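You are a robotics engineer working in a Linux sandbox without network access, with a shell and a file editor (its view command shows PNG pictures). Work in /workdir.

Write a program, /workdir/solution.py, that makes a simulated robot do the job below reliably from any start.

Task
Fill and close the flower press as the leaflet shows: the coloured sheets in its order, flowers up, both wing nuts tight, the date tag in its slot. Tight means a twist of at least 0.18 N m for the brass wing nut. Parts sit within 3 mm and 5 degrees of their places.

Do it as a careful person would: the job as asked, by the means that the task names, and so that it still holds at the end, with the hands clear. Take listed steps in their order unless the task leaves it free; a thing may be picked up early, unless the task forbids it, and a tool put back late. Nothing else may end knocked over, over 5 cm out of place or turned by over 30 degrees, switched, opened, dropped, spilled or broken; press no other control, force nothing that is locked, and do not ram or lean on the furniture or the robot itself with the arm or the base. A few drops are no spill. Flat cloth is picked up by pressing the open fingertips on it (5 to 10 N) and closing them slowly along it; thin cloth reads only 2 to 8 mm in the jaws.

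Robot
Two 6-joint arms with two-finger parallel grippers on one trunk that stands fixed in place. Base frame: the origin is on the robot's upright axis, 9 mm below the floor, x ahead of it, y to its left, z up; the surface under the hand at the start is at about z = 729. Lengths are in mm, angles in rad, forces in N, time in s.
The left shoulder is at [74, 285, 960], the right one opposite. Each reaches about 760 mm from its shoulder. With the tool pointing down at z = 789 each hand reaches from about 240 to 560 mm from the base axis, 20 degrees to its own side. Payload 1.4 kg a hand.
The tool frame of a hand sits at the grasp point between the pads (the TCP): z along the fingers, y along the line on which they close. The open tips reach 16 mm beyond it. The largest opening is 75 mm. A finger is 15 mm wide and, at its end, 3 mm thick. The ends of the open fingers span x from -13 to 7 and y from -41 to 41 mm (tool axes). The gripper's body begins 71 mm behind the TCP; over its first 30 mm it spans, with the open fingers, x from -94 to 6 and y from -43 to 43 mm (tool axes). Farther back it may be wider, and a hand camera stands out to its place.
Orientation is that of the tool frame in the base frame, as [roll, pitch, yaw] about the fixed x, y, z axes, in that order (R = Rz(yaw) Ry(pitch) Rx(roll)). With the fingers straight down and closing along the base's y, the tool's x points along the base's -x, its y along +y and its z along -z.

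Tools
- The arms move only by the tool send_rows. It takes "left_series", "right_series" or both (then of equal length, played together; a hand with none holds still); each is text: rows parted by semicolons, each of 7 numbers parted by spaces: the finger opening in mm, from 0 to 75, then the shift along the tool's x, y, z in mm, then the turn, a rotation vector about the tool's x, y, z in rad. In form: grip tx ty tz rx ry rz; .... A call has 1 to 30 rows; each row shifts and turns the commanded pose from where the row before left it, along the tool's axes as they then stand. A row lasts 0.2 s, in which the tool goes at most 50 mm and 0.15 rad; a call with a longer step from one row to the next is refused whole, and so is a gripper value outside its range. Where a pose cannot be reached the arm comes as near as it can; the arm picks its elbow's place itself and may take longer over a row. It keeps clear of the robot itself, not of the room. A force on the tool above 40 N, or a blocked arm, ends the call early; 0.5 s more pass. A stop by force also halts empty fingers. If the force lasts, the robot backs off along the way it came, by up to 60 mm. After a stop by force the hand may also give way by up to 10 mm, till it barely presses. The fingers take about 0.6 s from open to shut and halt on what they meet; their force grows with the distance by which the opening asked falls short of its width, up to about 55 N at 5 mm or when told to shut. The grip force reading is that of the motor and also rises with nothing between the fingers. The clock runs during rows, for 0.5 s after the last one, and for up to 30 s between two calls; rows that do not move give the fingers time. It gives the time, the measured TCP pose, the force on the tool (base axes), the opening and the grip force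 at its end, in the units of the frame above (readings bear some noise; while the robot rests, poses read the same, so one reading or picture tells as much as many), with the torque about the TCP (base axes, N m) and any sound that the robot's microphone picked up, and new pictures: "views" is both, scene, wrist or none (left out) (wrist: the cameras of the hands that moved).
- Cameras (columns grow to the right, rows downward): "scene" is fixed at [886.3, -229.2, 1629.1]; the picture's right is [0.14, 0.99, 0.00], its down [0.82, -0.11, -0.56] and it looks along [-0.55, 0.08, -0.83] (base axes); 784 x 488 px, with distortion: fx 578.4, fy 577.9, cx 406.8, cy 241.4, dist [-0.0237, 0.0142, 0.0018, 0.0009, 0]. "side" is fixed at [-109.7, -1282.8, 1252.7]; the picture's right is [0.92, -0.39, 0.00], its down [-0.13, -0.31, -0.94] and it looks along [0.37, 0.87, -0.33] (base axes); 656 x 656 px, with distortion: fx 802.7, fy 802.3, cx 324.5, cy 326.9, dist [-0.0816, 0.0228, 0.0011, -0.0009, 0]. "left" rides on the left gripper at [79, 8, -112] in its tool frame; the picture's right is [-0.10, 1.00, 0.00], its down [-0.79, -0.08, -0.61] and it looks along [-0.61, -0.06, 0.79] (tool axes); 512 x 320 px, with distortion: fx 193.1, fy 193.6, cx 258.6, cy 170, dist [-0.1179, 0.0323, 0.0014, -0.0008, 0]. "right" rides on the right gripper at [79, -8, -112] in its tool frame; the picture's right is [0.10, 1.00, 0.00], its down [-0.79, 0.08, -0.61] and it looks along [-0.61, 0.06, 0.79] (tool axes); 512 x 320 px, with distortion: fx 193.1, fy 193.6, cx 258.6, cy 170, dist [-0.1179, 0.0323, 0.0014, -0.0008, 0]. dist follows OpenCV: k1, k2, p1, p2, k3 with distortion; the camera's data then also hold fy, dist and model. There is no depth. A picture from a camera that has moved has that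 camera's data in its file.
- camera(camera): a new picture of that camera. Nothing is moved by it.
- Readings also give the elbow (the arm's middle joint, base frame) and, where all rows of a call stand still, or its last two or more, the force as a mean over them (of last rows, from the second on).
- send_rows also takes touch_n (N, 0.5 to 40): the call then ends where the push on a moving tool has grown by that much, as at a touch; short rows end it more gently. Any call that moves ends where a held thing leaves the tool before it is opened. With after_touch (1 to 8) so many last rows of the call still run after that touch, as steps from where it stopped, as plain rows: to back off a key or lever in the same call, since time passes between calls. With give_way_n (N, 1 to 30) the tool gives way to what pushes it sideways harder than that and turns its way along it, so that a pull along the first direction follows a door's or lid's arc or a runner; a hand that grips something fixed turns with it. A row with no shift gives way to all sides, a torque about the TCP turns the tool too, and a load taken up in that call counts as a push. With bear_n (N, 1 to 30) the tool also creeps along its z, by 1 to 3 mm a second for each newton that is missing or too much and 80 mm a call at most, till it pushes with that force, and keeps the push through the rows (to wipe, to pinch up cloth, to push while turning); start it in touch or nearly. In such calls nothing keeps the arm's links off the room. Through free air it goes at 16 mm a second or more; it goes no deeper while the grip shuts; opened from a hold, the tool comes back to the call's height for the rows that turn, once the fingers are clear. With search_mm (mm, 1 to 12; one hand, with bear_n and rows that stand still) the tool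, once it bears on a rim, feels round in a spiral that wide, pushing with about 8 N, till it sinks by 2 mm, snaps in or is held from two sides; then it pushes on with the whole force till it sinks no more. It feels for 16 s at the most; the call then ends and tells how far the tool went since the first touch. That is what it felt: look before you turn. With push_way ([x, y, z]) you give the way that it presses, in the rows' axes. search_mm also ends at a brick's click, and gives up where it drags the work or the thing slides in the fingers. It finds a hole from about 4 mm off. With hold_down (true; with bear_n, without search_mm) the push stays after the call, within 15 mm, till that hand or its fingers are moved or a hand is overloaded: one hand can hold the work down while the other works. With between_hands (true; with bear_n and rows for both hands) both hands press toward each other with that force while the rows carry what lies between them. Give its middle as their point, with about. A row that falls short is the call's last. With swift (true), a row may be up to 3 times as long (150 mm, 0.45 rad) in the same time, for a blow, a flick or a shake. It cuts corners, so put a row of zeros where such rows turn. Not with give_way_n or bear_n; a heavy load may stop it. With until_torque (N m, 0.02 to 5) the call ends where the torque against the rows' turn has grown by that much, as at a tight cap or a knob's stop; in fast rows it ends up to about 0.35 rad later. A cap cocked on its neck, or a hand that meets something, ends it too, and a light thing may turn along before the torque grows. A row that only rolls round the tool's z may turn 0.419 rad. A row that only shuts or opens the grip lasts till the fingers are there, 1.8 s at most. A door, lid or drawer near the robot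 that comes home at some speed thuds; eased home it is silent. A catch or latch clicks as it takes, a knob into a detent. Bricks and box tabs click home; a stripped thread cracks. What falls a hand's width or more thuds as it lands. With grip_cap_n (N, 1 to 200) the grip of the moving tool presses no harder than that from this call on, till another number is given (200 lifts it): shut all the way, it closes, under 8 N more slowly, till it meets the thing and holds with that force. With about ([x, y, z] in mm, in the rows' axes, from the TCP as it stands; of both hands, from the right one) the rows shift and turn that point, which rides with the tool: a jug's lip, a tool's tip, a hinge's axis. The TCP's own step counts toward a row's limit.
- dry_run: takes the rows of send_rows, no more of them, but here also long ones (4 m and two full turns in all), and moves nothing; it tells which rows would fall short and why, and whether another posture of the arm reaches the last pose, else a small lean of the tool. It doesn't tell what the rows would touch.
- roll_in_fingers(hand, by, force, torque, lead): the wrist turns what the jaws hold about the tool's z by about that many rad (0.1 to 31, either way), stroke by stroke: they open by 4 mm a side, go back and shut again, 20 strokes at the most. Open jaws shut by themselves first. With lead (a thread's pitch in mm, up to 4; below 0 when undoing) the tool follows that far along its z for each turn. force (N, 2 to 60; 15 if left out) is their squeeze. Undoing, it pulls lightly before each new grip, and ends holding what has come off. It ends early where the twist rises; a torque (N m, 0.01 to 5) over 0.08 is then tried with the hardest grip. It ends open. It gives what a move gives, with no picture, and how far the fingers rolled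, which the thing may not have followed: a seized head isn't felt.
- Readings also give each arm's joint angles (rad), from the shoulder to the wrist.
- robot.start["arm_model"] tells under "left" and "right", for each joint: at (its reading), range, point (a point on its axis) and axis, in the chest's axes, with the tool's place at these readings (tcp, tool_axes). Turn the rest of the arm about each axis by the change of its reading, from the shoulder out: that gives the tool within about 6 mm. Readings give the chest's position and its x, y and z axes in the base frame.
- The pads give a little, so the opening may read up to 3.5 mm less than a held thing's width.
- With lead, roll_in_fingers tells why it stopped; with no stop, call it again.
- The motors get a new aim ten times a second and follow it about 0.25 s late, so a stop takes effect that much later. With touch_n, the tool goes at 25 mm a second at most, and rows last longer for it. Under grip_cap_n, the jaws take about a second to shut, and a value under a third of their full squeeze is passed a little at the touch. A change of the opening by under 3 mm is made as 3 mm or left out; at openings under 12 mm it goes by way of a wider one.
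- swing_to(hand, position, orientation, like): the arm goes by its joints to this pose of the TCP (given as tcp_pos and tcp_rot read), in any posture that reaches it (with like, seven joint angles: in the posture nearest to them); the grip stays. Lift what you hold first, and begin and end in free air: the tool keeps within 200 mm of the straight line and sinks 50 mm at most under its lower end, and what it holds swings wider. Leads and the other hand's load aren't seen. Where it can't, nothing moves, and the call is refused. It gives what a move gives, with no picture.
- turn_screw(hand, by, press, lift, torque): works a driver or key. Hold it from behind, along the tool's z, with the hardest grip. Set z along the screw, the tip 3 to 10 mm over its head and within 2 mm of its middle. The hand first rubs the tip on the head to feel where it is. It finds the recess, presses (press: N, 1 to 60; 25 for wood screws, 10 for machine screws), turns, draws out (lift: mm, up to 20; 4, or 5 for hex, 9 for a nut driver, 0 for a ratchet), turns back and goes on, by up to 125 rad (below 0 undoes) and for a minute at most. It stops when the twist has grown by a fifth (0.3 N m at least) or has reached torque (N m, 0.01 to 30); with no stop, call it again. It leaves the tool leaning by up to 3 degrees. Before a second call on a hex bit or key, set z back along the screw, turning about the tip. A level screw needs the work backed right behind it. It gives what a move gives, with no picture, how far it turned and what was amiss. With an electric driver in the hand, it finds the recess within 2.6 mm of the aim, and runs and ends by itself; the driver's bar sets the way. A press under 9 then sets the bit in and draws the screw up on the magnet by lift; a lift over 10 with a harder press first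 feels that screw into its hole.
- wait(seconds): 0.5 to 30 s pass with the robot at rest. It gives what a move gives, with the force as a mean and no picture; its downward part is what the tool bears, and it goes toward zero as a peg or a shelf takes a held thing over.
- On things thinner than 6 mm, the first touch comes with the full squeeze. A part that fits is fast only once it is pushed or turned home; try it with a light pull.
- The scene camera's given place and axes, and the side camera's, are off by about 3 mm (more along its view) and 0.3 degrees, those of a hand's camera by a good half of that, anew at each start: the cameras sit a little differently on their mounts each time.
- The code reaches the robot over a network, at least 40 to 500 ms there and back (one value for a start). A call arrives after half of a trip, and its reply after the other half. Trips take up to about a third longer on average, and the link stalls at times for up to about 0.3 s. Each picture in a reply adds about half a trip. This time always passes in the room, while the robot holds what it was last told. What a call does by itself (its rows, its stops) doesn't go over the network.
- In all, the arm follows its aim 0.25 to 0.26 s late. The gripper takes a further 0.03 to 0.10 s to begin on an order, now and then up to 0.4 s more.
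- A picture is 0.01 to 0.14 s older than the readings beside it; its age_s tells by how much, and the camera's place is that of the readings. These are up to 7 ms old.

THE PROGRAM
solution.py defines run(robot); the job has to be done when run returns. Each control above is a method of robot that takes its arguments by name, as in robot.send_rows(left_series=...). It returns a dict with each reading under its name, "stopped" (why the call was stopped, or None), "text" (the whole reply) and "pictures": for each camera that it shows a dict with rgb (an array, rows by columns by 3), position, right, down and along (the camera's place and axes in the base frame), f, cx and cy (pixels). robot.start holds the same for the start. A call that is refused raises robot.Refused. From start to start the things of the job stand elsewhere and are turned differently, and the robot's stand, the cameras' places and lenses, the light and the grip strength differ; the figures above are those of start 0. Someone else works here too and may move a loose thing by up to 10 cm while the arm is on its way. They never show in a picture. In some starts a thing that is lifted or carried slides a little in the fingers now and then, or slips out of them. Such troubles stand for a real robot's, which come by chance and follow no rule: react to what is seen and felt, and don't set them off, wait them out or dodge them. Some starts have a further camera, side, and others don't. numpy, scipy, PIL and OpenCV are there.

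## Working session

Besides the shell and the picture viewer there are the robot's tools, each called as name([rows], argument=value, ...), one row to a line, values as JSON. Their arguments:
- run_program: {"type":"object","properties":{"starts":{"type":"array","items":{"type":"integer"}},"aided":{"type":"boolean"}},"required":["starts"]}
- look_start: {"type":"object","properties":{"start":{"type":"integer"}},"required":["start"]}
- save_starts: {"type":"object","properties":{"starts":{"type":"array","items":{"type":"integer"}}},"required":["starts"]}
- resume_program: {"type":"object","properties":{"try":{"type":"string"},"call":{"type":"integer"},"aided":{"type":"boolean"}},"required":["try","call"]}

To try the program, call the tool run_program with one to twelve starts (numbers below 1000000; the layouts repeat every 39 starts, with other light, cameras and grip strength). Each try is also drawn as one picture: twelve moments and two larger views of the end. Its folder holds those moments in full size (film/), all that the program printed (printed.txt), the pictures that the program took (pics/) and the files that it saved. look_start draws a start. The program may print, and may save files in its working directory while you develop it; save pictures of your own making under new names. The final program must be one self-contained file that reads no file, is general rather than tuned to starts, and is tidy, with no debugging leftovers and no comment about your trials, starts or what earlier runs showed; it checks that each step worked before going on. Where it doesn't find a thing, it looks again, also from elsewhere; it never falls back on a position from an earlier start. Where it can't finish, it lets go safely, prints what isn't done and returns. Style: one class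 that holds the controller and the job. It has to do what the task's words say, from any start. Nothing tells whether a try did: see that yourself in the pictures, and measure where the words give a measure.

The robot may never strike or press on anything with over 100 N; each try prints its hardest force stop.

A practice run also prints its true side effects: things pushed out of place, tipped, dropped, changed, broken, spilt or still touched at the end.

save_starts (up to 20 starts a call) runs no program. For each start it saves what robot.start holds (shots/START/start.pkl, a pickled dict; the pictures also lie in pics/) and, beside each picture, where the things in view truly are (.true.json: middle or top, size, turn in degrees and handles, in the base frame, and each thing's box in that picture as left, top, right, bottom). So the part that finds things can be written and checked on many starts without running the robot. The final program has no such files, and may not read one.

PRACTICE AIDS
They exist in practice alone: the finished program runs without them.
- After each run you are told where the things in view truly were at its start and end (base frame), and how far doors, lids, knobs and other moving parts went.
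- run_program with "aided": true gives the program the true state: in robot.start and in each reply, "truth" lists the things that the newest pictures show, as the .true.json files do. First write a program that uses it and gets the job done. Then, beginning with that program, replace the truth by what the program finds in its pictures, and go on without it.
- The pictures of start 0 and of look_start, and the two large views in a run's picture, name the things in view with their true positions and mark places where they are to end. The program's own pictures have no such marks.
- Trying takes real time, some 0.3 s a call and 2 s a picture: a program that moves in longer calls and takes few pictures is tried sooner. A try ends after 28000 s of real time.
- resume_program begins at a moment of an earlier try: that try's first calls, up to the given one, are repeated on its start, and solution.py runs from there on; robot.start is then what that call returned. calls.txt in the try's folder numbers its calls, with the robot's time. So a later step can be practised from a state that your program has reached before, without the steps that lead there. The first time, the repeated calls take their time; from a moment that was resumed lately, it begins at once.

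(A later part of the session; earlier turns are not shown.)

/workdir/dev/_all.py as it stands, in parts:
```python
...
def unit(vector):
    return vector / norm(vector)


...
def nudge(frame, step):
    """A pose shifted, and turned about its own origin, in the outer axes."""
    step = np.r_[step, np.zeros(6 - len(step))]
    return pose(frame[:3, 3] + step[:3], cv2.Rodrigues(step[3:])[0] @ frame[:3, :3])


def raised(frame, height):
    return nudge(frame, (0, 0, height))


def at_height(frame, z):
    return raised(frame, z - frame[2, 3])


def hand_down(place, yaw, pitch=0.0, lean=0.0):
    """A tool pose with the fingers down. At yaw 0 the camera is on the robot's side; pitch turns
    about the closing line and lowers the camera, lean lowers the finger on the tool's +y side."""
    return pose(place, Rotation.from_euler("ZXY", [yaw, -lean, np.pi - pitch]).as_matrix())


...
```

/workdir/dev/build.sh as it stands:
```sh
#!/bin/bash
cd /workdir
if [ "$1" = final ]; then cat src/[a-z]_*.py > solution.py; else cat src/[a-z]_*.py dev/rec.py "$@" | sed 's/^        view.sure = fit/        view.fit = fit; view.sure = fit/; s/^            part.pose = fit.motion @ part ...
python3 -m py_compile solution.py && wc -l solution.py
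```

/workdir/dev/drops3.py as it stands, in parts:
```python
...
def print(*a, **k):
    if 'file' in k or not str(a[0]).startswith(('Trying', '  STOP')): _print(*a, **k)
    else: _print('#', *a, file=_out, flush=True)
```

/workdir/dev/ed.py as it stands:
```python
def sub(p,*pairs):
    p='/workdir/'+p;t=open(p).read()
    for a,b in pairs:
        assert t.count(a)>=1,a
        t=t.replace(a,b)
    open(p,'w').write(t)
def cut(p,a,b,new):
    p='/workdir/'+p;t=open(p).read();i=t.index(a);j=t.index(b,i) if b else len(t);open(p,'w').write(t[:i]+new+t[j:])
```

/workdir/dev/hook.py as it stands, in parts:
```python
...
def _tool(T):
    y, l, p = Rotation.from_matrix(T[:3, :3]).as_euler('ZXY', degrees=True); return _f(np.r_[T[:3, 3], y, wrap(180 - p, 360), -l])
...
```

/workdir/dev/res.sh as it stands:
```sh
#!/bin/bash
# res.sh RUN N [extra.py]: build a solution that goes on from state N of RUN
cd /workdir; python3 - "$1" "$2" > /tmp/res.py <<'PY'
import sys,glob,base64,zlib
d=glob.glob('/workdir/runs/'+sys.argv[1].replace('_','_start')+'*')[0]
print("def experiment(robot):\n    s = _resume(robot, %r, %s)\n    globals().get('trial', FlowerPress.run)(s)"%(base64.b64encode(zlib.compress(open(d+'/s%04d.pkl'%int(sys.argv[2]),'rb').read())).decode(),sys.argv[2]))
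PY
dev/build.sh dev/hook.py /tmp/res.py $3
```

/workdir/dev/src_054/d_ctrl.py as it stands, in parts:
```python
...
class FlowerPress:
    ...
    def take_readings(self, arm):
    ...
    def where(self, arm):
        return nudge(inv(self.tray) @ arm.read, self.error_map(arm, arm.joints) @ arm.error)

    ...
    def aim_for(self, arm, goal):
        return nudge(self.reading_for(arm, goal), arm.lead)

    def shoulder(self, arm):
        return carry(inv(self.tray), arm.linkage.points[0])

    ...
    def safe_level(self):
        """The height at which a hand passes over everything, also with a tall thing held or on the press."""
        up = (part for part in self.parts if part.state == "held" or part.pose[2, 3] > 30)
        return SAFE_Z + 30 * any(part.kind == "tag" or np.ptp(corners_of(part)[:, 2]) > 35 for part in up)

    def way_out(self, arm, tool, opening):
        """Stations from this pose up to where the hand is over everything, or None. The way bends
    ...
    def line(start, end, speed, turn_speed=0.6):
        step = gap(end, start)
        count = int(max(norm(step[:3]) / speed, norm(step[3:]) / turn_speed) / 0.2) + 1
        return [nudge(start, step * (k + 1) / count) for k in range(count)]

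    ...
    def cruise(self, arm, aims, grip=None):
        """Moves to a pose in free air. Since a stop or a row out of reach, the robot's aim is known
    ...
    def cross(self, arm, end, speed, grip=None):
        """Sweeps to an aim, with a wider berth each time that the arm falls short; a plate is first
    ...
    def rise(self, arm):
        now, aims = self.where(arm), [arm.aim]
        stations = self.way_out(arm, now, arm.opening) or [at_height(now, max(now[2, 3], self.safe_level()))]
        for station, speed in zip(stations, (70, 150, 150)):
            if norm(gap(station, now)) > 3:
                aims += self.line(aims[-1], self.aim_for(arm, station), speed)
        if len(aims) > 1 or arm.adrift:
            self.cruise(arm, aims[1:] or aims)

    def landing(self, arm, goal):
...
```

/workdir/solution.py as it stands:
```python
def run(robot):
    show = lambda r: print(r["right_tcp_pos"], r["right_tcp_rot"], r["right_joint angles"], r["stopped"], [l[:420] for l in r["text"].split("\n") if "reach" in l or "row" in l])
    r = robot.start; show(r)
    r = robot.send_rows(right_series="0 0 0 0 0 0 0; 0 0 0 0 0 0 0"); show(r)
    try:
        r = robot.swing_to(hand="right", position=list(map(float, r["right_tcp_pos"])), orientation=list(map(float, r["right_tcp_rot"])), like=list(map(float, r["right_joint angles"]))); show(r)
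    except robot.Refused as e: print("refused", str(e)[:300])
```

```bash
cd /workdir/dev; cat > /tmp/e.py <<'E'
from ed import *
sub('src/d_ctrl.py',
('''        now, aims = self.where(arm), [arm.aim]
        stations = self.way_out(arm, now, arm.opening) or [at_height(now, max(now[2, 3], self.safe_level()))]
        for station, speed in zip(stations, (70, 150, 150)):
            if norm(gap(station, now)) > 3:
                aims += self.line(aims[-1], self.aim_for(arm, station), speed)
        if len(aims) > 1 or arm.adrift:
            self.cruise(arm, aims[1:] or aims)
''','''        """Lifts the hand over everything; each time that the arm falls short, its wrist is unbent a little."""
        for ease in (0, 0.15, 0.25, 0.35):
            now, aims, level = self.where(arm), [arm.aim], self.safe_level()
            across = unit(np.cross(now[:3, 3] - self.shoulder(arm), (0, 0, 1)))
            eased = nudge(now, ease * np.r_[0, 0, 60, across])
            stations = self.way_out(arm, eased, arm.opening) or [at_height(eased, max(now[2, 3], level))]
            for station, speed in zip(stations, (70, 150, 150)):
                if norm(gap(station, now)) > 3:
                    aims += self.line(aims[-1], self.aim_for(arm, station), speed)
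            if len(aims) > 1 or arm.adrift:
                self.cruise(arm, aims[1:] or aims)
            if self.where(arm)[2, 3] > level - 20:
                return
        raise RuntimeError(f"the {arm.name} arm doesn't get up over the tray")
'''))
E
PYTHONPATH=.:$PYTHONPATH python3 /tmp/e.py; cd ..; awk 'length>120' src/*.py; cat > /tmp/trial.py <<'E'

def trial(s):
    s.tray = raised(s.tray, 8)
    for a in s.arms:
        a.error[:] = 0; s.take_readings(a); a.aim, a.lead = a.read, np.zeros(6)
    a = s.arms[1]; a.grip, a.adrift, a.parked = 0, True, False
    s.parts[1].state = 'held'
    go = s.go
    def talk(arm, aims, grip=None, **o):
        go(arm, aims, grip, **o); print(len(aims), _tool(s.where(arm)), 'out of reach' in s.reply['text'])
    s.go = talk
    s.rise(a)
    print(s.cross(a, s.aim_for(a, s.way_out(a, hand_down((-14, 0, 105), 0, rad(66)), 34)[2]), 150))
E
dev/res.sh 056_1059 353 /tmp/trial.py
```

```text
2020 solution.py
```

resume_program(try="055_start5076", call=948)

```text
start 5076: the program ran to its end; ended at 1879 s after 4 calls; force stops 0; side effects: press tag is still touched; picture: runs/059_start5076/film.png
truly, at the start (base frame, mm): corrugated spacer middle [260.0, 209.0, 751.0], turned -84.0 degrees; daisy blotter sheet middle [487.0, -261.0, 750.0], turned -84.0 degrees; corrugated spacer middle [350.0, 218.0, 751.0], turned -84.0 degrees; violet blotter sheet middle [308.0, -278.0, 750.0], turned -84.0 degrees; corrugated spacer middle [439.0, 227.0, 751.0], turned -84.0 degrees; poppy blotter sheet middle [577.0, -252.0, 750.0], turned -84.0 degrees; corrugated spacer middle [529.0, 236.0, 751.0], turned -84.0 degrees; fern blotter sheet middle [398.0, -269.0, 750.0], turned -84.0 degrees; corrugated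 spacer middle [491.0, -14.0, 751.0], turned -84.0 degrees; flower press top middle [573.0, -6.0, 755.0], turned -84.0 degrees; brass washer middle [289.0, 21.0, 749.0], turned -84.0 degrees; brass washer middle [299.0, -88.0, 749.0], turned -84.0 degrees; date tag middle [294.0, -34.0, 764.0], turned -84.0 degrees; brass wing nut middle [189.0, 123.0, 737.0], turned -178.0 degrees; brass wing nut middle [225.0, 39.0, 746.0], turned -42.0 degrees; flower press base middle [407.0, -22.0, 776.0], turned -84.0 degrees
truly, at the end (base frame, mm): corrugated spacer middle [406.0, -23.0, 755.0], turned -85.0 degrees; daisy blotter sheet middle [407.0, -22.0, 758.0], turned -85.0 degrees; corrugated spacer middle [407.0, -22.0, 761.0], turned -84.0 degrees; violet blotter sheet middle [406.0, -23.0, 764.0], turned -85.0 degrees; corrugated spacer middle [406.0, -23.0, 767.0], turned -85.0 degrees; poppy blotter sheet middle [406.0, -22.0, 770.0], turned -84.0 degrees; corrugated spacer middle [406.0, -22.0, 778.0], turned -84.0 degrees; fern blotter sheet middle [406.0, -22.0, 775.0], turned -84.0 degrees; corrugated spacer middle [406.0, -22.0, 772.0], turned 95.0 degrees; flower press top middle [406.0, -22.0, 786.0], turned -85.0 degrees; brass washer middle [399.0, 56.0, 794.0], turned -93.0 degrees; brass washer middle [414.0, -99.0, 794.0], turned 119.0 degrees; date tag middle [397.0, -23.0, 876.0], turned -83.0 degrees; brass wing nut middle [399.0, 56.0, 803.0], turned 111.0 degrees; brass wing nut middle [414.0, -100.0, 803.0], turned -65.0 degrees; flower press base middle [407.0, -22.0, 776.0], turned -85.0 degrees
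7 [-18.6 -243.6 67.7 -0.0 -27.1 -1.4] True
6 [-31.2 -244.1 145.2 0.0 -18.0 -1.3] False
12 [-20.2 -3.2 136.3 1.7 63.2 2.5] False
True
calls 4 real 12 s, of it robot 12 s
```

```bash
cd /workdir; cp -r src dev/src_060; dev/build.sh final; cp solution.py dev/sol_060_final.py; grep -c "open(\|pickle\|truth" solution.py
```

```text
1927 solution.py
0
```

run_program(starts=[5083,5084,5085,5086,5087,5088,5089,5090,5091,5092,5093,5094])

```text
start 5083: the program ran to its end; ended at 1780 s after 935 calls; force stops 0; side effects: none; picture: runs/060_start5083/film.png
truly, at the start (base frame, mm): corrugated spacer middle [376.0, 215.0, 735.0], turned -86.0 degrees; daisy blotter sheet middle [588.0, -262.0, 734.0], turned -86.0 degrees; corrugated spacer middle [466.0, 221.0, 735.0], turned -86.0 degrees; violet blotter sheet middle [409.0, -274.0, 734.0], turned -86.0 degrees; corrugated spacer middle [556.0, 227.0, 735.0], turned -86.0 degrees; poppy blotter sheet middle [678.0, -256.0, 734.0], turned -86.0 degrees; corrugated spacer middle [646.0, 233.0, 735.0], turned -86.0 degrees; fern blotter sheet middle [498.0, -268.0, 734.0], turned -86.0 degrees; corrugated spacer middle [600.0, -15.0, 735.0], turned -86.0 degrees; flower press top middle [682.0, -10.0, 739.0], turned -86.0 degrees; brass washer middle [399.0, 26.0, 733.0], turned -86.0 degrees; brass washer middle [406.0, -83.0, 733.0], turned -86.0 degrees; date tag middle [402.0, -28.0, 748.0], turned -86.0 degrees; brass wing nut middle [346.0, -85.0, 730.0], turned 158.0 degrees; brass wing nut middle [336.0, 12.0, 730.0], turned 154.0 degrees; flower press base middle [515.0, -21.0, 760.0], turned -86.0 degrees
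truly, at the end (base frame, mm): corrugated spacer middle [516.0, -22.0, 739.0], turned -86.0 degrees; daisy blotter sheet middle [515.0, -21.0, 742.0], turned -87.0 degrees; corrugated spacer middle [516.0, -21.0, 745.0], turned -86.0 degrees; violet blotter sheet middle [515.0, -21.0, 748.0], turned -87.0 degrees; corrugated spacer middle [516.0, -21.0, 751.0], turned 93.0 degrees; poppy blotter sheet middle [516.0, -20.0, 754.0], turned -87.0 degrees; corrugated spacer middle [516.0, -21.0, 762.0], turned -87.0 degrees; fern blotter sheet middle [516.0, -21.0, 759.0], turned -86.0 degrees; corrugated spacer middle [515.0, -21.0, 756.0], turned -86.0 degrees; flower press top middle [516.0, -21.0, 770.0], turned -87.0 degrees; brass washer middle [511.0, 57.0, 778.0], turned -146.0 degrees; brass washer middle [520.0, -99.0, 778.0], turned -177.0 degrees; date tag middle [516.0, -22.0, 792.0], turned -87.0 degrees; brass wing nut middle [520.0, -99.0, 787.0], turned 178.0 degrees; brass wing nut middle [510.0, 57.0, 787.0], turned 113.0 degrees; badge press lever middle [401.0, 518.0, 1061.0], turned to -0.0 degrees (shut 0.0, open 70.0)
truly, parts that move: badge press lever turns from 0 (shut) to 70 (open) degrees: -0 at the start, -0 to -0 on the way, -0 at the end; badge press ram slides from 0 (shut) to 52 (open) mm: -0 at the start, -0 to -0 on the way, -0 at the end

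start 5084: the program ran to its end; ended at 1655 s after 835 calls; force stops 0; side effects: none; picture: runs/060_start5084/film.png
truly, at the start (base frame, mm): corrugated spacer middle [239.0, 294.0, 736.0], turned -88.0 degrees; daisy blotter sheet middle [437.0, -189.0, 735.0], turned -88.0 degrees; corrugated spacer middle [329.0, 297.0, 736.0], turned -88.0 degrees; violet blotter sheet middle [257.0, -196.0, 735.0], turned -88.0 degrees; corrugated spacer middle [419.0, 300.0, 736.0], turned -88.0 degrees; poppy blotter sheet middle [527.0, -186.0, 735.0], turned -88.0 degrees; corrugated spacer middle [509.0, 304.0, 736.0], turned -88.0 degrees; fern blotter sheet middle [347.0, -193.0, 735.0], turned -88.0 degrees; corrugated spacer middle [456.0, 56.0, 736.0], turned -88.0 degrees; flower press top middle [538.0, 59.0, 740.0], turned -88.0 degrees; brass washer middle [256.0, 104.0, 734.0], turned -88.0 degrees; brass washer middle [260.0, -6.0, 734.0], turned -88.0 degrees; date tag middle [258.0, 49.0, 749.0], turned -88.0 degrees; brass wing nut middle [311.0, 172.0, 731.0], turned -98.0 degrees; brass wing nut middle [284.0, 51.0, 731.0], turned 114.0 degrees; flower press base middle [371.0, 53.0, 761.0], turned -88.0 degrees
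truly, at the end (base frame, mm): corrugated spacer middle [371.0, 54.0, 740.0], turned -88.0 degrees; daisy blotter sheet middle [371.0, 54.0, 743.0], turned -88.0 degrees; corrugated spacer middle [371.0, 54.0, 746.0], turned -88.0 degrees; violet blotter sheet middle [372.0, 54.0, 749.0], turned -88.0 degrees; corrugated spacer middle [371.0, 54.0, 752.0], turned -88.0 degrees; poppy blotter sheet middle [371.0, 53.0, 755.0], turned -88.0 degrees; corrugated spacer middle [371.0, 54.0, 764.0], turned -88.0 degrees; fern blotter sheet middle [371.0, 53.0, 761.0], turned -88.0 degrees; corrugated spacer middle [370.0, 54.0, 758.0], turned -88.0 degrees; flower press top middle [371.0, 53.0, 772.0], turned -88.0 degrees; brass washer middle [368.0, 131.0, 779.0], turned -88.0 degrees; brass washer middle [374.0, -25.0, 779.0], turned -82.0 degrees; date tag middle [371.0, 53.0, 794.0], turned -88.0 degrees; brass wing nut middle [368.0, 132.0, 788.0], turned -7.0 degrees; brass wing nut middle [374.0, -24.0, 788.0], turned 111.0 degrees; badge press lever middle [273.0, 595.0, 1062.0], turned to -0.0 degrees (shut 0.0, open 70.0)
truly, parts that move: badge press lever turns from 0 (shut) to 70 (open) degrees: -0 at the start, -0 to -0 on the way, -0 at the end

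start 5085: the program ran to its end; ended at 1394 s after 761 calls; force stops 0; side effects: none; picture: runs/060_start5085/film.png
truly, at the start (base frame, mm): corrugated spacer middle [262.0, 166.0, 733.0], turned -86.0 degrees; daisy blotter sheet middle [478.0, -309.0, 732.0], turned -86.0 degrees; corrugated spacer middle [352.0, 173.0, 733.0], turned -86.0 degrees; violet blotter sheet middle [298.0, -323.0, 732.0], turned -86.0 degrees; corrugated spacer middle [441.0, 179.0, 733.0], turned -86.0 degrees; poppy blotter sheet middle [567.0, -303.0, 732.0], turned -86.0 degrees; corrugated spacer middle [531.0, 186.0, 733.0], turned -86.0 degrees; fern blotter sheet middle [388.0, -316.0, 732.0], turned -86.0 degrees; corrugated spacer middle [487.0, -63.0, 733.0], turned -86.0 degrees; flower press top middle [569.0, -57.0, 737.0], turned -86.0 degrees; brass washer middle [286.0, -23.0, 731.0], turned -86.0 degrees; brass washer middle [294.0, -132.0, 731.0], turned -86.0 degrees; date tag middle [290.0, -78.0, 746.0], turned -86.0 degrees; brass wing nut middle [341.0, -150.0, 728.0], turned -130.0 degrees; brass wing nut middle [465.0, -184.0, 728.0], turned -90.0 degrees; flower press base middle [403.0, -69.0, 758.0], turned -86.0 degrees
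truly, at the end (base frame, mm): corrugated spacer middle [403.0, -68.0, 737.0], turned -86.0 degrees; daisy blotter sheet middle [403.0, -69.0, 740.0], turned -86.0 degrees; corrugated spacer middle [403.0, -69.0, 743.0], turned -86.0 degrees; violet blotter sheet middle [402.0, -69.0, 745.0], turned -86.0 degrees; corrugated spacer middle [403.0, -69.0, 748.0], turned -86.0 degrees; poppy blotter sheet middle [402.0, -70.0, 751.0], turned -86.0 degrees; corrugated spacer middle [402.0, -68.0, 760.0], turned -86.0 degrees; fern blotter sheet middle [402.0, -69.0, 757.0], turned -86.0 degrees; corrugated spacer middle [402.0, -70.0, 754.0], turned 94.0 degrees; flower press top middle [402.0, -68.0, 768.0], turned -86.0 degrees; brass washer middle [396.0, 9.0, 776.0], turned -116.0 degrees; brass washer middle [407.0, -147.0, 776.0], turned -88.0 degrees; date tag middle [401.0, -68.0, 790.0], turned -86.0 degrees; brass wing nut middle [397.0, 9.0, 785.0], turned 152.0 degrees; brass wing nut middle [408.0, -147.0, 785.0], turned -126.0 degrees; badge press lever middle [285.0, 469.0, 1059.0], turned to -0.0 degrees (shut 0.0, open 70.0)
truly, parts that move: badge press lever turns from 0 (shut) to 70 (open) degrees: -0 at the start, -0 to -0 on the way, -0 at the end; badge press ram slides from 0 (shut) to 52 (open) mm: -0 at the start, -0 to -0 on the way, -0 at the end

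start 5086: the program ran to its end; ended at 1938 s after 992 calls; force stops 0; side effects: none; picture: runs/060_start5086/film.png
truly, at the start (base frame, mm): corrugated spacer middle [327.0, 288.0, 746.0], turned -83.0 degrees; daisy blotter sheet middle [565.0, -177.0, 745.0], turned -83.0 degrees; corrugated spacer middle [416.0, 299.0, 746.0], turned -83.0 degrees; violet blotter sheet middle [386.0, -199.0, 745.0], turned -83.0 degrees; corrugated spacer middle [506.0, 310.0, 746.0], turned -83.0 degrees; poppy blotter sheet middle [654.0, -166.0, 745.0], turned -83.0 degrees; corrugated spacer middle [595.0, 320.0, 746.0], turned -83.0 degrees; fern blotter sheet middle [476.0, -188.0, 745.0], turned -83.0 degrees; corrugated spacer middle [563.0, 70.0, 746.0], turned -83.0 degrees; flower press top middle [645.0, 80.0, 750.0], turned -83.0 degrees; brass washer middle [360.0, 100.0, 744.0], turned -83.0 degrees; brass washer middle [373.0, -9.0, 744.0], turned -83.0 degrees; date tag middle [367.0, 46.0, 759.0], turned -83.0 degrees; brass wing nut middle [434.0, -1.0, 741.0], turned -90.0 degrees; brass wing nut middle [306.0, 148.0, 741.0], turned 0.0 degrees; badge press lever middle [335.0, 591.0, 1072.0], turned to -0.0 degrees (shut 0.0, open 70.0)
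truly, at the end (base frame, mm): corrugated spacer middle [479.0, 59.0, 750.0], turned -83.0 degrees; daisy blotter sheet middle [479.0, 61.0, 753.0], turned -83.0 degrees; corrugated spacer middle [478.0, 60.0, 756.0], turned -83.0 degrees; violet blotter sheet middle [479.0, 59.0, 759.0], turned -83.0 degrees; corrugated spacer middle [479.0, 60.0, 762.0], turned -83.0 degrees; poppy blotter sheet middle [479.0, 59.0, 765.0], turned -83.0 degrees; corrugated spacer middle [479.0, 60.0, 774.0], turned -83.0 degrees; fern blotter sheet middle [479.0, 59.0, 771.0], turned -83.0 degrees; corrugated spacer middle [479.0, 59.0, 768.0], turned -83.0 degrees; flower press top middle [479.0, 60.0, 782.0], turned -83.0 degrees; brass washer middle [470.0, 137.0, 789.0], turned -112.0 degrees; brass washer middle [487.0, -18.0, 789.0], turned -60.0 degrees; date tag middle [479.0, 60.0, 804.0], turned -83.0 degrees; brass wing nut middle [488.0, -18.0, 798.0], turned -161.0 degrees; brass wing nut middle [470.0, 137.0, 798.0], turned -65.0 degrees; badge press lever middle [335.0, 591.0, 1072.0], turned to -0.0 degrees (shut 0.0, open 70.0)
truly, parts that move: badge press lever turns from 0 (shut) to 70 (open) degrees: -0 at the start, -0 to -0 on the way, -0 at the end
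Trying again: the right arm didn't finish a move (stopped in row 12 (right hand): the held thing left the tool; the commanded pose is now the measured one).
Trying again: the left arm didn't finish a move (stopped in row 8 (left hand): the held thing left the tool; the commanded pose is now the measured one).
Trying again: the fingers didn't close on the washer as they should.
Trying again: the washer isn't where it was.

start 5087: the program ran to its end; ended at 1903 s after 865 calls; force stops 0; side effects: none; picture: runs/060_start5087/film.png
truly, at the start (base frame, mm): corrugated spacer middle [229.0, 265.0, 742.0], turned -85.0 degrees; daisy blotter sheet middle [454.0, -206.0, 741.0], turned -85.0 degrees; corrugated spacer middle [318.0, 274.0, 742.0], turned -85.0 degrees; violet blotter sheet middle [275.0, -223.0, 741.0], turned -85.0 degrees; corrugated spacer middle [408.0, 282.0, 742.0], turned -85.0 degrees; poppy blotter sheet middle [544.0, -197.0, 741.0], turned -85.0 degrees; corrugated spacer middle [497.0, 291.0, 742.0], turned -85.0 degrees; fern blotter sheet middle [364.0, -214.0, 741.0], turned -85.0 degrees; corrugated spacer middle [459.0, 41.0, 742.0], turned -85.0 degrees; flower press top middle [540.0, 49.0, 746.0], turned -85.0 degrees; brass washer middle [256.0, 77.0, 740.0], turned -85.0 degrees; brass washer middle [267.0, -33.0, 740.0], turned -85.0 degrees; date tag middle [262.0, 22.0, 755.0], turned -85.0 degrees; brass wing nut middle [199.0, 74.0, 737.0], turned 46.0 degrees; brass wing nut middle [232.0, 122.0, 737.0], turned 107.0 degrees; flower press base middle [374.0, 33.0, 767.0], turned -85.0 degrees
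truly, at the end (base frame, mm): corrugated spacer middle [374.0, 33.0, 746.0], turned -85.0 degrees; daisy blotter sheet middle [374.0, 33.0, 749.0], turned -85.0 degrees; corrugated spacer middle [374.0, 34.0, 752.0], turned -85.0 degrees; violet blotter sheet middle [375.0, 33.0, 755.0], turned -85.0 degrees; corrugated spacer middle [374.0, 33.0, 758.0], turned -85.0 degrees; poppy blotter sheet middle [374.0, 33.0, 761.0], turned -85.0 degrees; corrugated spacer middle [374.0, 33.0, 770.0], turned -85.0 degrees; fern blotter sheet middle [375.0, 33.0, 767.0], turned -85.0 degrees; corrugated spacer middle [374.0, 34.0, 764.0], turned -85.0 degrees; flower press top middle [374.0, 34.0, 778.0], turned -85.0 degrees; brass washer middle [367.0, 111.0, 785.0], turned -84.0 degrees; brass washer middle [381.0, -44.0, 785.0], turned -124.0 degrees; date tag middle [374.0, 33.0, 800.0], turned -85.0 degrees; brass wing nut middle [381.0, -45.0, 794.0], turned -97.0 degrees; brass wing nut middle [367.0, 111.0, 794.0], turned -127.0 degrees; badge press lever middle [245.0, 568.0, 1068.0], turned to -0.0 degrees (shut 0.0, open 70.0)
truly, parts that move: badge press lever turns from 0 (shut) to 70 (open) degrees: -0 at the start, -0 to -0 on the way, -0 at the end
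Trying again: the nut doesn't go in.

start 5088: the program ran to its end; ended at 1725 s after 842 calls; force stops 0; side effects: none; picture: runs/060_start5088/film.png
truly, at the start (base frame, mm): corrugated spacer middle [311.0, 187.0, 750.0], turned -83.0 degrees; daisy blotter sheet middle [548.0, -277.0, 749.0], turned -83.0 degrees; corrugated spacer middle [400.0, 198.0, 750.0], turned -83.0 degrees; violet blotter sheet middle [370.0, -299.0, 749.0], turned -83.0 degrees; corrugated spacer middle [489.0, 209.0, 750.0], turned -83.0 degrees; poppy blotter sheet middle [638.0, -267.0, 749.0], turned -83.0 degrees; corrugated spacer middle [579.0, 220.0, 750.0], turned -83.0 degrees; fern blotter sheet middle [459.0, -288.0, 749.0], turned -83.0 degrees; corrugated spacer middle [547.0, -31.0, 750.0], turned -83.0 degrees; flower press top middle [628.0, -21.0, 754.0], turned -83.0 degrees; brass washer middle [344.0, 0.0, 749.0], turned -83.0 degrees; brass washer middle [357.0, -109.0, 749.0], turned -83.0 degrees; date tag middle [350.0, -55.0, 763.0], turned -83.0 degrees; brass wing nut middle [383.0, 10.0, 746.0], turned 45.0 degrees; brass wing nut middle [287.0, -14.0, 746.0], turned -170.0 degrees; flower press base middle [462.0, -41.0, 776.0], turned -83.0 degrees
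truly, at the end (base frame, mm): corrugated spacer middle [462.0, -41.0, 754.0], turned -83.0 degrees; daisy blotter sheet middle [462.0, -42.0, 757.0], turned -83.0 degrees; corrugated spacer middle [462.0, -42.0, 760.0], turned -83.0 degrees; violet blotter sheet middle [463.0, -41.0, 763.0], turned -83.0 degrees; corrugated spacer middle [463.0, -41.0, 766.0], turned -83.0 degrees; poppy blotter sheet middle [462.0, -40.0, 769.0], turned -83.0 degrees; corrugated spacer middle [462.0, -41.0, 778.0], turned -83.0 degrees; fern blotter sheet middle [462.0, -41.0, 775.0], turned -84.0 degrees; corrugated spacer middle [462.0, -42.0, 772.0], turned -83.0 degrees; flower press top middle [462.0, -41.0, 786.0], turned -83.0 degrees; brass washer middle [453.0, 36.0, 794.0], turned -23.0 degrees; brass washer middle [471.0, -118.0, 794.0], turned -84.0 degrees; date tag middle [461.0, -41.0, 808.0], turned -83.0 degrees; brass wing nut middle [453.0, 36.0, 803.0], turned 8.0 degrees; brass wing nut middle [471.0, -118.0, 803.0], turned 177.0 degrees; badge press lever middle [319.0, 491.0, 1077.0], turned to -0.0 degrees (shut 0.0, open 70.0)
truly, parts that move: badge press lever turns from 0 (shut) to 70 (open) degrees: -0 at the start, -0 to -0 on the way, -0 at the end; badge press ram slides from 0 (shut) to 52 (open) mm: -0 at the start, -0 to -0 on the way, -0 at the end

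start 5089: the program ran to its end; ended at 1629 s after 840 calls; force stops 0; side effects: none; picture: runs/060_start5089/film.png
truly, at the start (base frame, mm): corrugated spacer middle [345.0, 115.0, 733.0], turned -89.0 degrees; daisy blotter sheet middle [536.0, -371.0, 732.0], turned -89.0 degrees; corrugated spacer middle [435.0, 117.0, 733.0], turned -89.0 degrees; violet blotter sheet middle [356.0, -375.0, 732.0], turned -89.0 degrees; corrugated spacer middle [525.0, 119.0, 733.0], turned -89.0 degrees; poppy blotter sheet middle [626.0, -369.0, 732.0], turned -89.0 degrees; corrugated spacer middle [615.0, 121.0, 733.0], turned -89.0 degrees; fern blotter sheet middle [446.0, -373.0, 732.0], turned -89.0 degrees; corrugated spacer middle [559.0, -126.0, 733.0], turned -89.0 degrees; flower press top middle [641.0, -124.0, 737.0], turned -89.0 degrees; brass washer middle [360.0, -75.0, 732.0], turned -89.0 degrees; brass washer middle [362.0, -185.0, 732.0], turned -89.0 degrees; date tag middle [361.0, -130.0, 746.0], turned -89.0 degrees; brass wing nut middle [403.0, -153.0, 729.0], turned -102.0 degrees; brass wing nut middle [280.0, -266.0, 720.0], turned 140.0 degrees; flower press base middle [474.0, -128.0, 759.0], turned -89.0 degrees
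truly, at the end (base frame, mm): corrugated spacer middle [475.0, -128.0, 737.0], turned -89.0 degrees; daisy blotter sheet middle [474.0, -127.0, 740.0], turned -89.0 degrees; corrugated spacer middle [475.0, -127.0, 743.0], turned -89.0 degrees; violet blotter sheet middle [475.0, -127.0, 746.0], turned -89.0 degrees; corrugated spacer middle [475.0, -127.0, 749.0], turned -89.0 degrees; poppy blotter sheet middle [475.0, -127.0, 752.0], turned -89.0 degrees; corrugated spacer middle [474.0, -127.0, 761.0], turned -89.0 degrees; fern blotter sheet middle [475.0, -127.0, 758.0], turned -89.0 degrees; corrugated spacer middle [474.0, -128.0, 755.0], turned -89.0 degrees; flower press top middle [475.0, -127.0, 769.0], turned -89.0 degrees; brass washer middle [473.0, -50.0, 777.0], turned -81.0 degrees; brass washer middle [476.0, -205.0, 777.0], turned -90.0 degrees; date tag middle [474.0, -127.0, 791.0], turned -89.0 degrees; brass wing nut middle [473.0, -49.0, 786.0], turned -130.0 degrees; brass wing nut middle [476.0, -205.0, 786.0], turned 107.0 degrees; badge press lever middle [384.0, 416.0, 1060.0], turned to -0.0 degrees (shut 0.0, open 70.0)
truly, parts that move: badge press lever turns from 0 (shut) to 70 (open) degrees: -0 at the start, -0 to -0 on the way, -0 at the end; badge press ram slides from 0 (shut) to 52 (open) mm: -0 at the start, -0 to -0 on the way, -0 at the end

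start 5090: the program ran to its end; ended at 1894 s after 958 calls; force stops 0; side effects: none; picture: runs/060_start5090/film.png
truly, at the start (base frame, mm): corrugated spacer middle [331.0, 173.0, 740.0], turned -91.0 degrees; daisy blotter sheet middle [505.0, -319.0, 739.0], turned -91.0 degrees; corrugated spacer middle [421.0, 172.0, 740.0], turned -91.0 degrees; violet blotter sheet middle [325.0, -317.0, 739.0], turned -91.0 degrees; corrugated spacer middle [511.0, 171.0, 740.0], turned -91.0 degrees; poppy blotter sheet middle [595.0, -320.0, 739.0], turned -91.0 degrees; corrugated spacer middle [601.0, 169.0, 740.0], turned -91.0 degrees; fern blotter sheet middle [415.0, -318.0, 739.0], turned -91.0 degrees; corrugated spacer middle [536.0, -75.0, 740.0], turned -91.0 degrees; flower press top middle [618.0, -76.0, 744.0], turned -91.0 degrees; brass washer middle [339.0, -17.0, 738.0], turned -91.0 degrees; brass washer middle [337.0, -127.0, 738.0], turned -91.0 degrees; date tag middle [338.0, -72.0, 753.0], turned -91.0 degrees; brass wing nut middle [281.0, -33.0, 735.0], turned -74.0 degrees; brass wing nut middle [401.0, 49.0, 735.0], turned -74.0 degrees; flower press base middle [451.0, -74.0, 765.0], turned -91.0 degrees
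truly, at the end (base frame, mm): corrugated spacer middle [451.0, -72.0, 744.0], turned -91.0 degrees; daisy blotter sheet middle [452.0, -73.0, 747.0], turned -91.0 degrees; corrugated spacer middle [452.0, -73.0, 750.0], turned -91.0 degrees; violet blotter sheet middle [451.0, -74.0, 753.0], turned -91.0 degrees; corrugated spacer middle [451.0, -74.0, 756.0], turned -91.0 degrees; poppy blotter sheet middle [451.0, -74.0, 759.0], turned -91.0 degrees; corrugated spacer middle [450.0, -74.0, 768.0], turned -91.0 degrees; fern blotter sheet middle [451.0, -74.0, 765.0], turned -91.0 degrees; corrugated spacer middle [452.0, -74.0, 762.0], turned 89.0 degrees; flower press top middle [452.0, -73.0, 776.0], turned -91.0 degrees; brass washer middle [452.0, 5.0, 783.0], turned -55.0 degrees; brass washer middle [451.0, -152.0, 783.0], turned -91.0 degrees; date tag middle [451.0, -72.0, 798.0], turned -91.0 degrees; brass wing nut middle [450.0, -151.0, 792.0], turned -10.0 degrees; brass wing nut middle [452.0, 5.0, 792.0], turned 167.0 degrees; badge press lever middle [380.0, 472.0, 1066.0], turned to -0.0 degrees (shut 0.0, open 70.0)
truly, parts that move: badge press lever turns from 0 (shut) to 70 (open) degrees: -0 at the start, -0 to -0 on the way, -0 at the end; badge press ram slides from 0 (shut) to 52 (open) mm: -0 at the start, -0 to -0 on the way, -0 at the end
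Trying again: the nut doesn't go in.

start 5091: the program ran to its end; ended at 1728 s after 913 calls; force stops 0; side effects: none; picture: runs/060_start5091/film.png
truly, at the start (base frame, mm): corrugated spacer middle [386.0, 119.0, 746.0], turned -97.0 degrees; daisy blotter sheet middle [506.0, -390.0, 745.0], turned -97.0 degrees; corrugated spacer middle [476.0, 108.0, 746.0], turned -97.0 degrees; violet blotter sheet middle [328.0, -368.0, 745.0], turned -97.0 degrees; corrugated spacer middle [565.0, 97.0, 746.0], turned -97.0 degrees; poppy blotter sheet middle [596.0, -400.0, 745.0], turned -97.0 degrees; corrugated spacer middle [654.0, 86.0, 746.0], turned -97.0 degrees; fern blotter sheet middle [417.0, -379.0, 745.0], turned -97.0 degrees; corrugated spacer middle [563.0, -150.0, 746.0], turned -97.0 degrees; flower press top middle [645.0, -159.0, 750.0], turned -97.0 degrees; brass washer middle [373.0, -71.0, 745.0], turned -97.0 degrees; brass washer middle [360.0, -180.0, 745.0], turned -97.0 degrees; date tag middle [367.0, -126.0, 759.0], turned -97.0 degrees; brass wing nut middle [426.0, -55.0, 742.0], turned -117.0 degrees; brass wing nut middle [311.0, -159.0, 742.0], turned 94.0 degrees; flower press base middle [479.0, -139.0, 771.0], turned -97.0 degrees
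truly, at the end (base frame, mm): corrugated spacer middle [478.0, -139.0, 750.0], turned -97.0 degrees; daisy blotter sheet middle [478.0, -140.0, 753.0], turned -97.0 degrees; corrugated spacer middle [478.0, -139.0, 756.0], turned -97.0 degrees; violet blotter sheet middle [478.0, -139.0, 759.0], turned -97.0 degrees; corrugated spacer middle [479.0, -139.0, 762.0], turned -97.0 degrees; poppy blotter sheet middle [478.0, -139.0, 765.0], turned -97.0 degrees; corrugated spacer middle [478.0, -140.0, 774.0], turned -97.0 degrees; fern blotter sheet middle [478.0, -139.0, 771.0], turned -97.0 degrees; corrugated spacer middle [479.0, -139.0, 768.0], turned 83.0 degrees; flower press top middle [478.0, -139.0, 782.0], turned -97.0 degrees; brass washer middle [488.0, -62.0, 789.0], turned -89.0 degrees; brass washer middle [469.0, -217.0, 789.0], turned -109.0 degrees; date tag middle [478.0, -140.0, 804.0], turned -97.0 degrees; brass wing nut middle [488.0, -62.0, 798.0], turned -167.0 degrees; brass wing nut middle [469.0, -216.0, 798.0], turned 43.0 degrees; badge press lever middle [467.0, 411.0, 1073.0], turned to -0.0 degrees (shut 0.0, open 70.0)
truly, parts that move: badge press lever turns from 0 (shut) to 70 (open) degrees: -0 at the start, -0 to -0 on the way, -0 at the end; badge press ram slides from 0 (shut) to 52 (open) mm: -0 at the start, -0 to -0 on the way, -0 at the end
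Trying again: the nut doesn't go in.

start 5092: the program ran to its end; ended at 1738 s after 955 calls; force stops 0; side effects: none; picture: runs/060_start5092/film.png
truly, at the start (base frame, mm): corrugated spacer middle [372.0, 178.0, 748.0], turned -91.0 degrees; daisy blotter sheet middle [546.0, -314.0, 747.0], turned -91.0 degrees; corrugated spacer middle [462.0, 177.0, 748.0], turned -91.0 degrees; violet blotter sheet middle [366.0, -312.0, 747.0], turned -91.0 degrees; corrugated spacer middle [552.0, 176.0, 748.0], turned -91.0 degrees; poppy blotter sheet middle [636.0, -315.0, 747.0], turned -91.0 degrees; corrugated spacer middle [642.0, 174.0, 748.0], turned -91.0 degrees; fern blotter sheet middle [456.0, -313.0, 747.0], turned -91.0 degrees; corrugated spacer middle [577.0, -70.0, 748.0], turned -91.0 degrees; flower press top middle [659.0, -71.0, 752.0], turned -91.0 degrees; brass washer middle [380.0, -12.0, 747.0], turned -91.0 degrees; brass washer middle [378.0, -122.0, 747.0], turned -91.0 degrees; date tag middle [379.0, -67.0, 761.0], turned -91.0 degrees; brass wing nut middle [305.0, 89.0, 737.0], turned -169.0 degrees; brass wing nut middle [324.0, -39.0, 744.0], turned 57.0 degrees; badge press lever middle [421.0, 477.0, 1074.0], turned to -0.0 degrees (shut 0.0, open 70.0)
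truly, at the end (base frame, mm): corrugated spacer middle [491.0, -69.0, 752.0], turned -91.0 degrees; daisy blotter sheet middle [492.0, -69.0, 755.0], turned -91.0 degrees; corrugated spacer middle [491.0, -69.0, 758.0], turned -91.0 degrees; violet blotter sheet middle [491.0, -69.0, 761.0], turned -91.0 degrees; corrugated spacer middle [491.0, -68.0, 764.0], turned -91.0 degrees; poppy blotter sheet middle [491.0, -69.0, 767.0], turned -91.0 degrees; corrugated spacer middle [491.0, -69.0, 776.0], turned -91.0 degrees; fern blotter sheet middle [492.0, -68.0, 773.0], turned -91.0 degrees; corrugated spacer middle [492.0, -69.0, 770.0], turned -91.0 degrees; flower press top middle [492.0, -69.0, 784.0], turned -91.0 degrees; brass washer middle [494.0, 9.0, 791.0], turned -150.0 degrees; brass washer middle [490.0, -147.0, 791.0], turned -61.0 degrees; date tag middle [492.0, -68.0, 806.0], turned -91.0 degrees; brass wing nut middle [494.0, 10.0, 800.0], turned 75.0 degrees; brass wing nut middle [491.0, -146.0, 800.0], turned -19.0 degrees; badge press lever middle [421.0, 477.0, 1074.0], turned to -0.0 degrees (shut 0.0, open 70.0)
truly, parts that move: badge press lever turns from 0 (shut) to 70 (open) degrees: -0 at the start, -0 to -0 on the way, -0 at the end; badge press ram slides from 0 (shut) to 52 (open) mm: -0 at the start, -0 to -0 on the way, -0 at the end

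start 5093: the program ran to its end; ended at 1502 s after 796 calls; force stops 0; side effects: none; picture: runs/060_start5093/film.png
truly, at the start (base frame, mm): corrugated spacer middle [323.0, 101.0, 737.0], turned -96.0 degrees; daisy blotter sheet middle [448.0, -406.0, 736.0], turned -96.0 degrees; corrugated spacer middle [412.0, 91.0, 737.0], turned -96.0 degrees; violet blotter sheet middle [269.0, -386.0, 736.0], turned -96.0 degrees; corrugated spacer middle [501.0, 81.0, 737.0], turned -96.0 degrees; poppy blotter sheet middle [537.0, -416.0, 736.0], turned -96.0 degrees; corrugated spacer middle [591.0, 71.0, 737.0], turned -96.0 degrees; fern blotter sheet middle [358.0, -396.0, 736.0], turned -96.0 degrees; corrugated spacer middle [503.0, -166.0, 737.0], turned -96.0 degrees; flower press top middle [584.0, -175.0, 741.0], turned -96.0 degrees; brass washer middle [312.0, -89.0, 736.0], turned -96.0 degrees; brass washer middle [300.0, -199.0, 736.0], turned -96.0 degrees; date tag middle [306.0, -144.0, 750.0], turned -96.0 degrees; brass wing nut middle [311.0, -243.0, 733.0], turned -133.0 degrees; brass wing nut middle [276.0, -91.0, 733.0], turned -91.0 degrees; flower press base middle [418.0, -156.0, 763.0], turned -96.0 degrees
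truly, at the end (base frame, mm): corrugated spacer middle [418.0, -156.0, 741.0], turned -96.0 degrees; daisy blotter sheet middle [418.0, -156.0, 744.0], turned -96.0 degrees; corrugated spacer middle [418.0, -156.0, 747.0], turned -96.0 degrees; violet blotter sheet middle [419.0, -156.0, 750.0], turned -96.0 degrees; corrugated spacer middle [418.0, -156.0, 753.0], turned -96.0 degrees; poppy blotter sheet middle [419.0, -156.0, 756.0], turned -96.0 degrees; corrugated spacer middle [418.0, -156.0, 765.0], turned -96.0 degrees; fern blotter sheet middle [418.0, -157.0, 762.0], turned -96.0 degrees; corrugated spacer middle [419.0, -157.0, 759.0], turned 84.0 degrees; flower press top middle [419.0, -157.0, 773.0], turned -97.0 degrees; brass washer middle [427.0, -79.0, 781.0], turned -89.0 degrees; brass washer middle [409.0, -234.0, 781.0], turned -97.0 degrees; date tag middle [419.0, -156.0, 795.0], turned -96.0 degrees; brass wing nut middle [409.0, -233.0, 790.0], turned 160.0 degrees; brass wing nut middle [427.0, -78.0, 790.0], turned -110.0 degrees; badge press lever middle [400.0, 394.0, 1064.0], turned to -0.0 degrees (shut 0.0, open 70.0)
truly, parts that move: badge press lever turns from 0 (shut) to 70 (open) degrees: -0 at the start, -0 to -0 on the way, -0 at the end

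start 5094: the program ran to its end; ended at 1492 s after 787 calls; force stops 0; side effects: none; picture: runs/060_start5094/film.png
truly, at the start (base frame, mm): corrugated spacer middle [249.0, 289.0, 737.0], turned -85.0 degrees; daisy blotter sheet middle [473.0, -182.0, 736.0], turned -85.0 degrees; corrugated spacer middle [339.0, 298.0, 737.0], turned -85.0 degrees; violet blotter sheet middle [294.0, -199.0, 736.0], turned -85.0 degrees; corrugated spacer middle [428.0, 306.0, 737.0], turned -85.0 degrees; poppy blotter sheet middle [563.0, -174.0, 736.0], turned -85.0 degrees; corrugated spacer middle [518.0, 314.0, 737.0], turned -85.0 degrees; fern blotter sheet middle [383.0, -190.0, 736.0], turned -85.0 degrees; corrugated spacer middle [479.0, 64.0, 737.0], turned -85.0 degrees; flower press top middle [560.0, 72.0, 741.0], turned -85.0 degrees; brass washer middle [276.0, 101.0, 736.0], turned -85.0 degrees; brass washer middle [286.0, -8.0, 736.0], turned -85.0 degrees; date tag middle [281.0, 46.0, 750.0], turned -85.0 degrees; brass wing nut middle [228.0, -26.0, 733.0], turned 20.0 degrees; brass wing nut middle [295.0, 165.0, 733.0], turned -134.0 degrees; flower press base middle [394.0, 57.0, 762.0], turned -85.0 degrees
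truly, at the end (base frame, mm): corrugated spacer middle [394.0, 57.0, 741.0], turned -85.0 degrees; daisy blotter sheet middle [394.0, 57.0, 744.0], turned -85.0 degrees; corrugated spacer middle [394.0, 57.0, 747.0], turned -85.0 degrees; violet blotter sheet middle [394.0, 57.0, 750.0], turned -85.0 degrees; corrugated spacer middle [394.0, 56.0, 753.0], turned -85.0 degrees; poppy blotter sheet middle [394.0, 58.0, 756.0], turned -85.0 degrees; corrugated spacer middle [394.0, 56.0, 765.0], turned -85.0 degrees; fern blotter sheet middle [394.0, 57.0, 762.0], turned -85.0 degrees; corrugated spacer middle [393.0, 57.0, 759.0], turned -85.0 degrees; flower press top middle [393.0, 56.0, 773.0], turned -85.0 degrees; brass washer middle [387.0, 135.0, 780.0], turned -85.0 degrees; brass washer middle [401.0, -21.0, 780.0], turned -116.0 degrees; date tag middle [393.0, 56.0, 795.0], turned -85.0 degrees; brass wing nut middle [401.0, -21.0, 789.0], turned -97.0 degrees; brass wing nut middle [387.0, 135.0, 789.0], turned 172.0 degrees; badge press lever middle [266.0, 592.0, 1064.0], turned to -0.0 degrees (shut 0.0, open 70.0)
truly, parts that move: badge press lever turns from 0 (shut) to 70 (open) degrees: -0 at the start, -0 to -0 on the way, -0 at the end
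```

```bash
cd /workdir && cmp solution.py dev/sol_060_final.py && echo same && wc solution.py && ls runs | tail -15 && grep -n "open(\|imwrite\|pickle\|truth\|np.save\|np.load" solution.py | head
```

```text
same
  1927  13232 105731 solution.py
057_start1059
058_start5076
059_start5076
060_start5083
060_start5084
060_start5085
060_start5086
060_start5087
060_start5088
060_start5089
060_start5090
060_start5091
060_start5092
060_start5093
060_start5094
```

```bash
cd /workdir && ls runs/060_start5086 && for d in runs/060_*; do echo "== $d"; tail -n 40 $d/printed.txt; done
```

```text
calls.txt
film
film.png
pics
printed.txt
solution.py
== runs/060_start5083
== runs/060_start5084
== runs/060_start5085
== runs/060_start5086
Trying again: the right arm didn't finish a move (stopped in row 12 (right hand): the held thing left the tool; the commanded pose is now the measured one).
Trying again: the left arm didn't finish a move (stopped in row 8 (left hand): the held thing left the tool; the commanded pose is now the measured one).
Trying again: the fingers didn't close on the washer as they should.
Trying again: the washer isn't where it was.
== runs/060_start5087
Trying again: the nut doesn't go in.
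== runs/060_start5088
== runs/060_start5089
== runs/060_start5090
Trying again: the nut doesn't go in.
== runs/060_start5091
Trying again: the nut doesn't go in.
== runs/060_start5092
== runs/060_start5093
== runs/060_start5094
```

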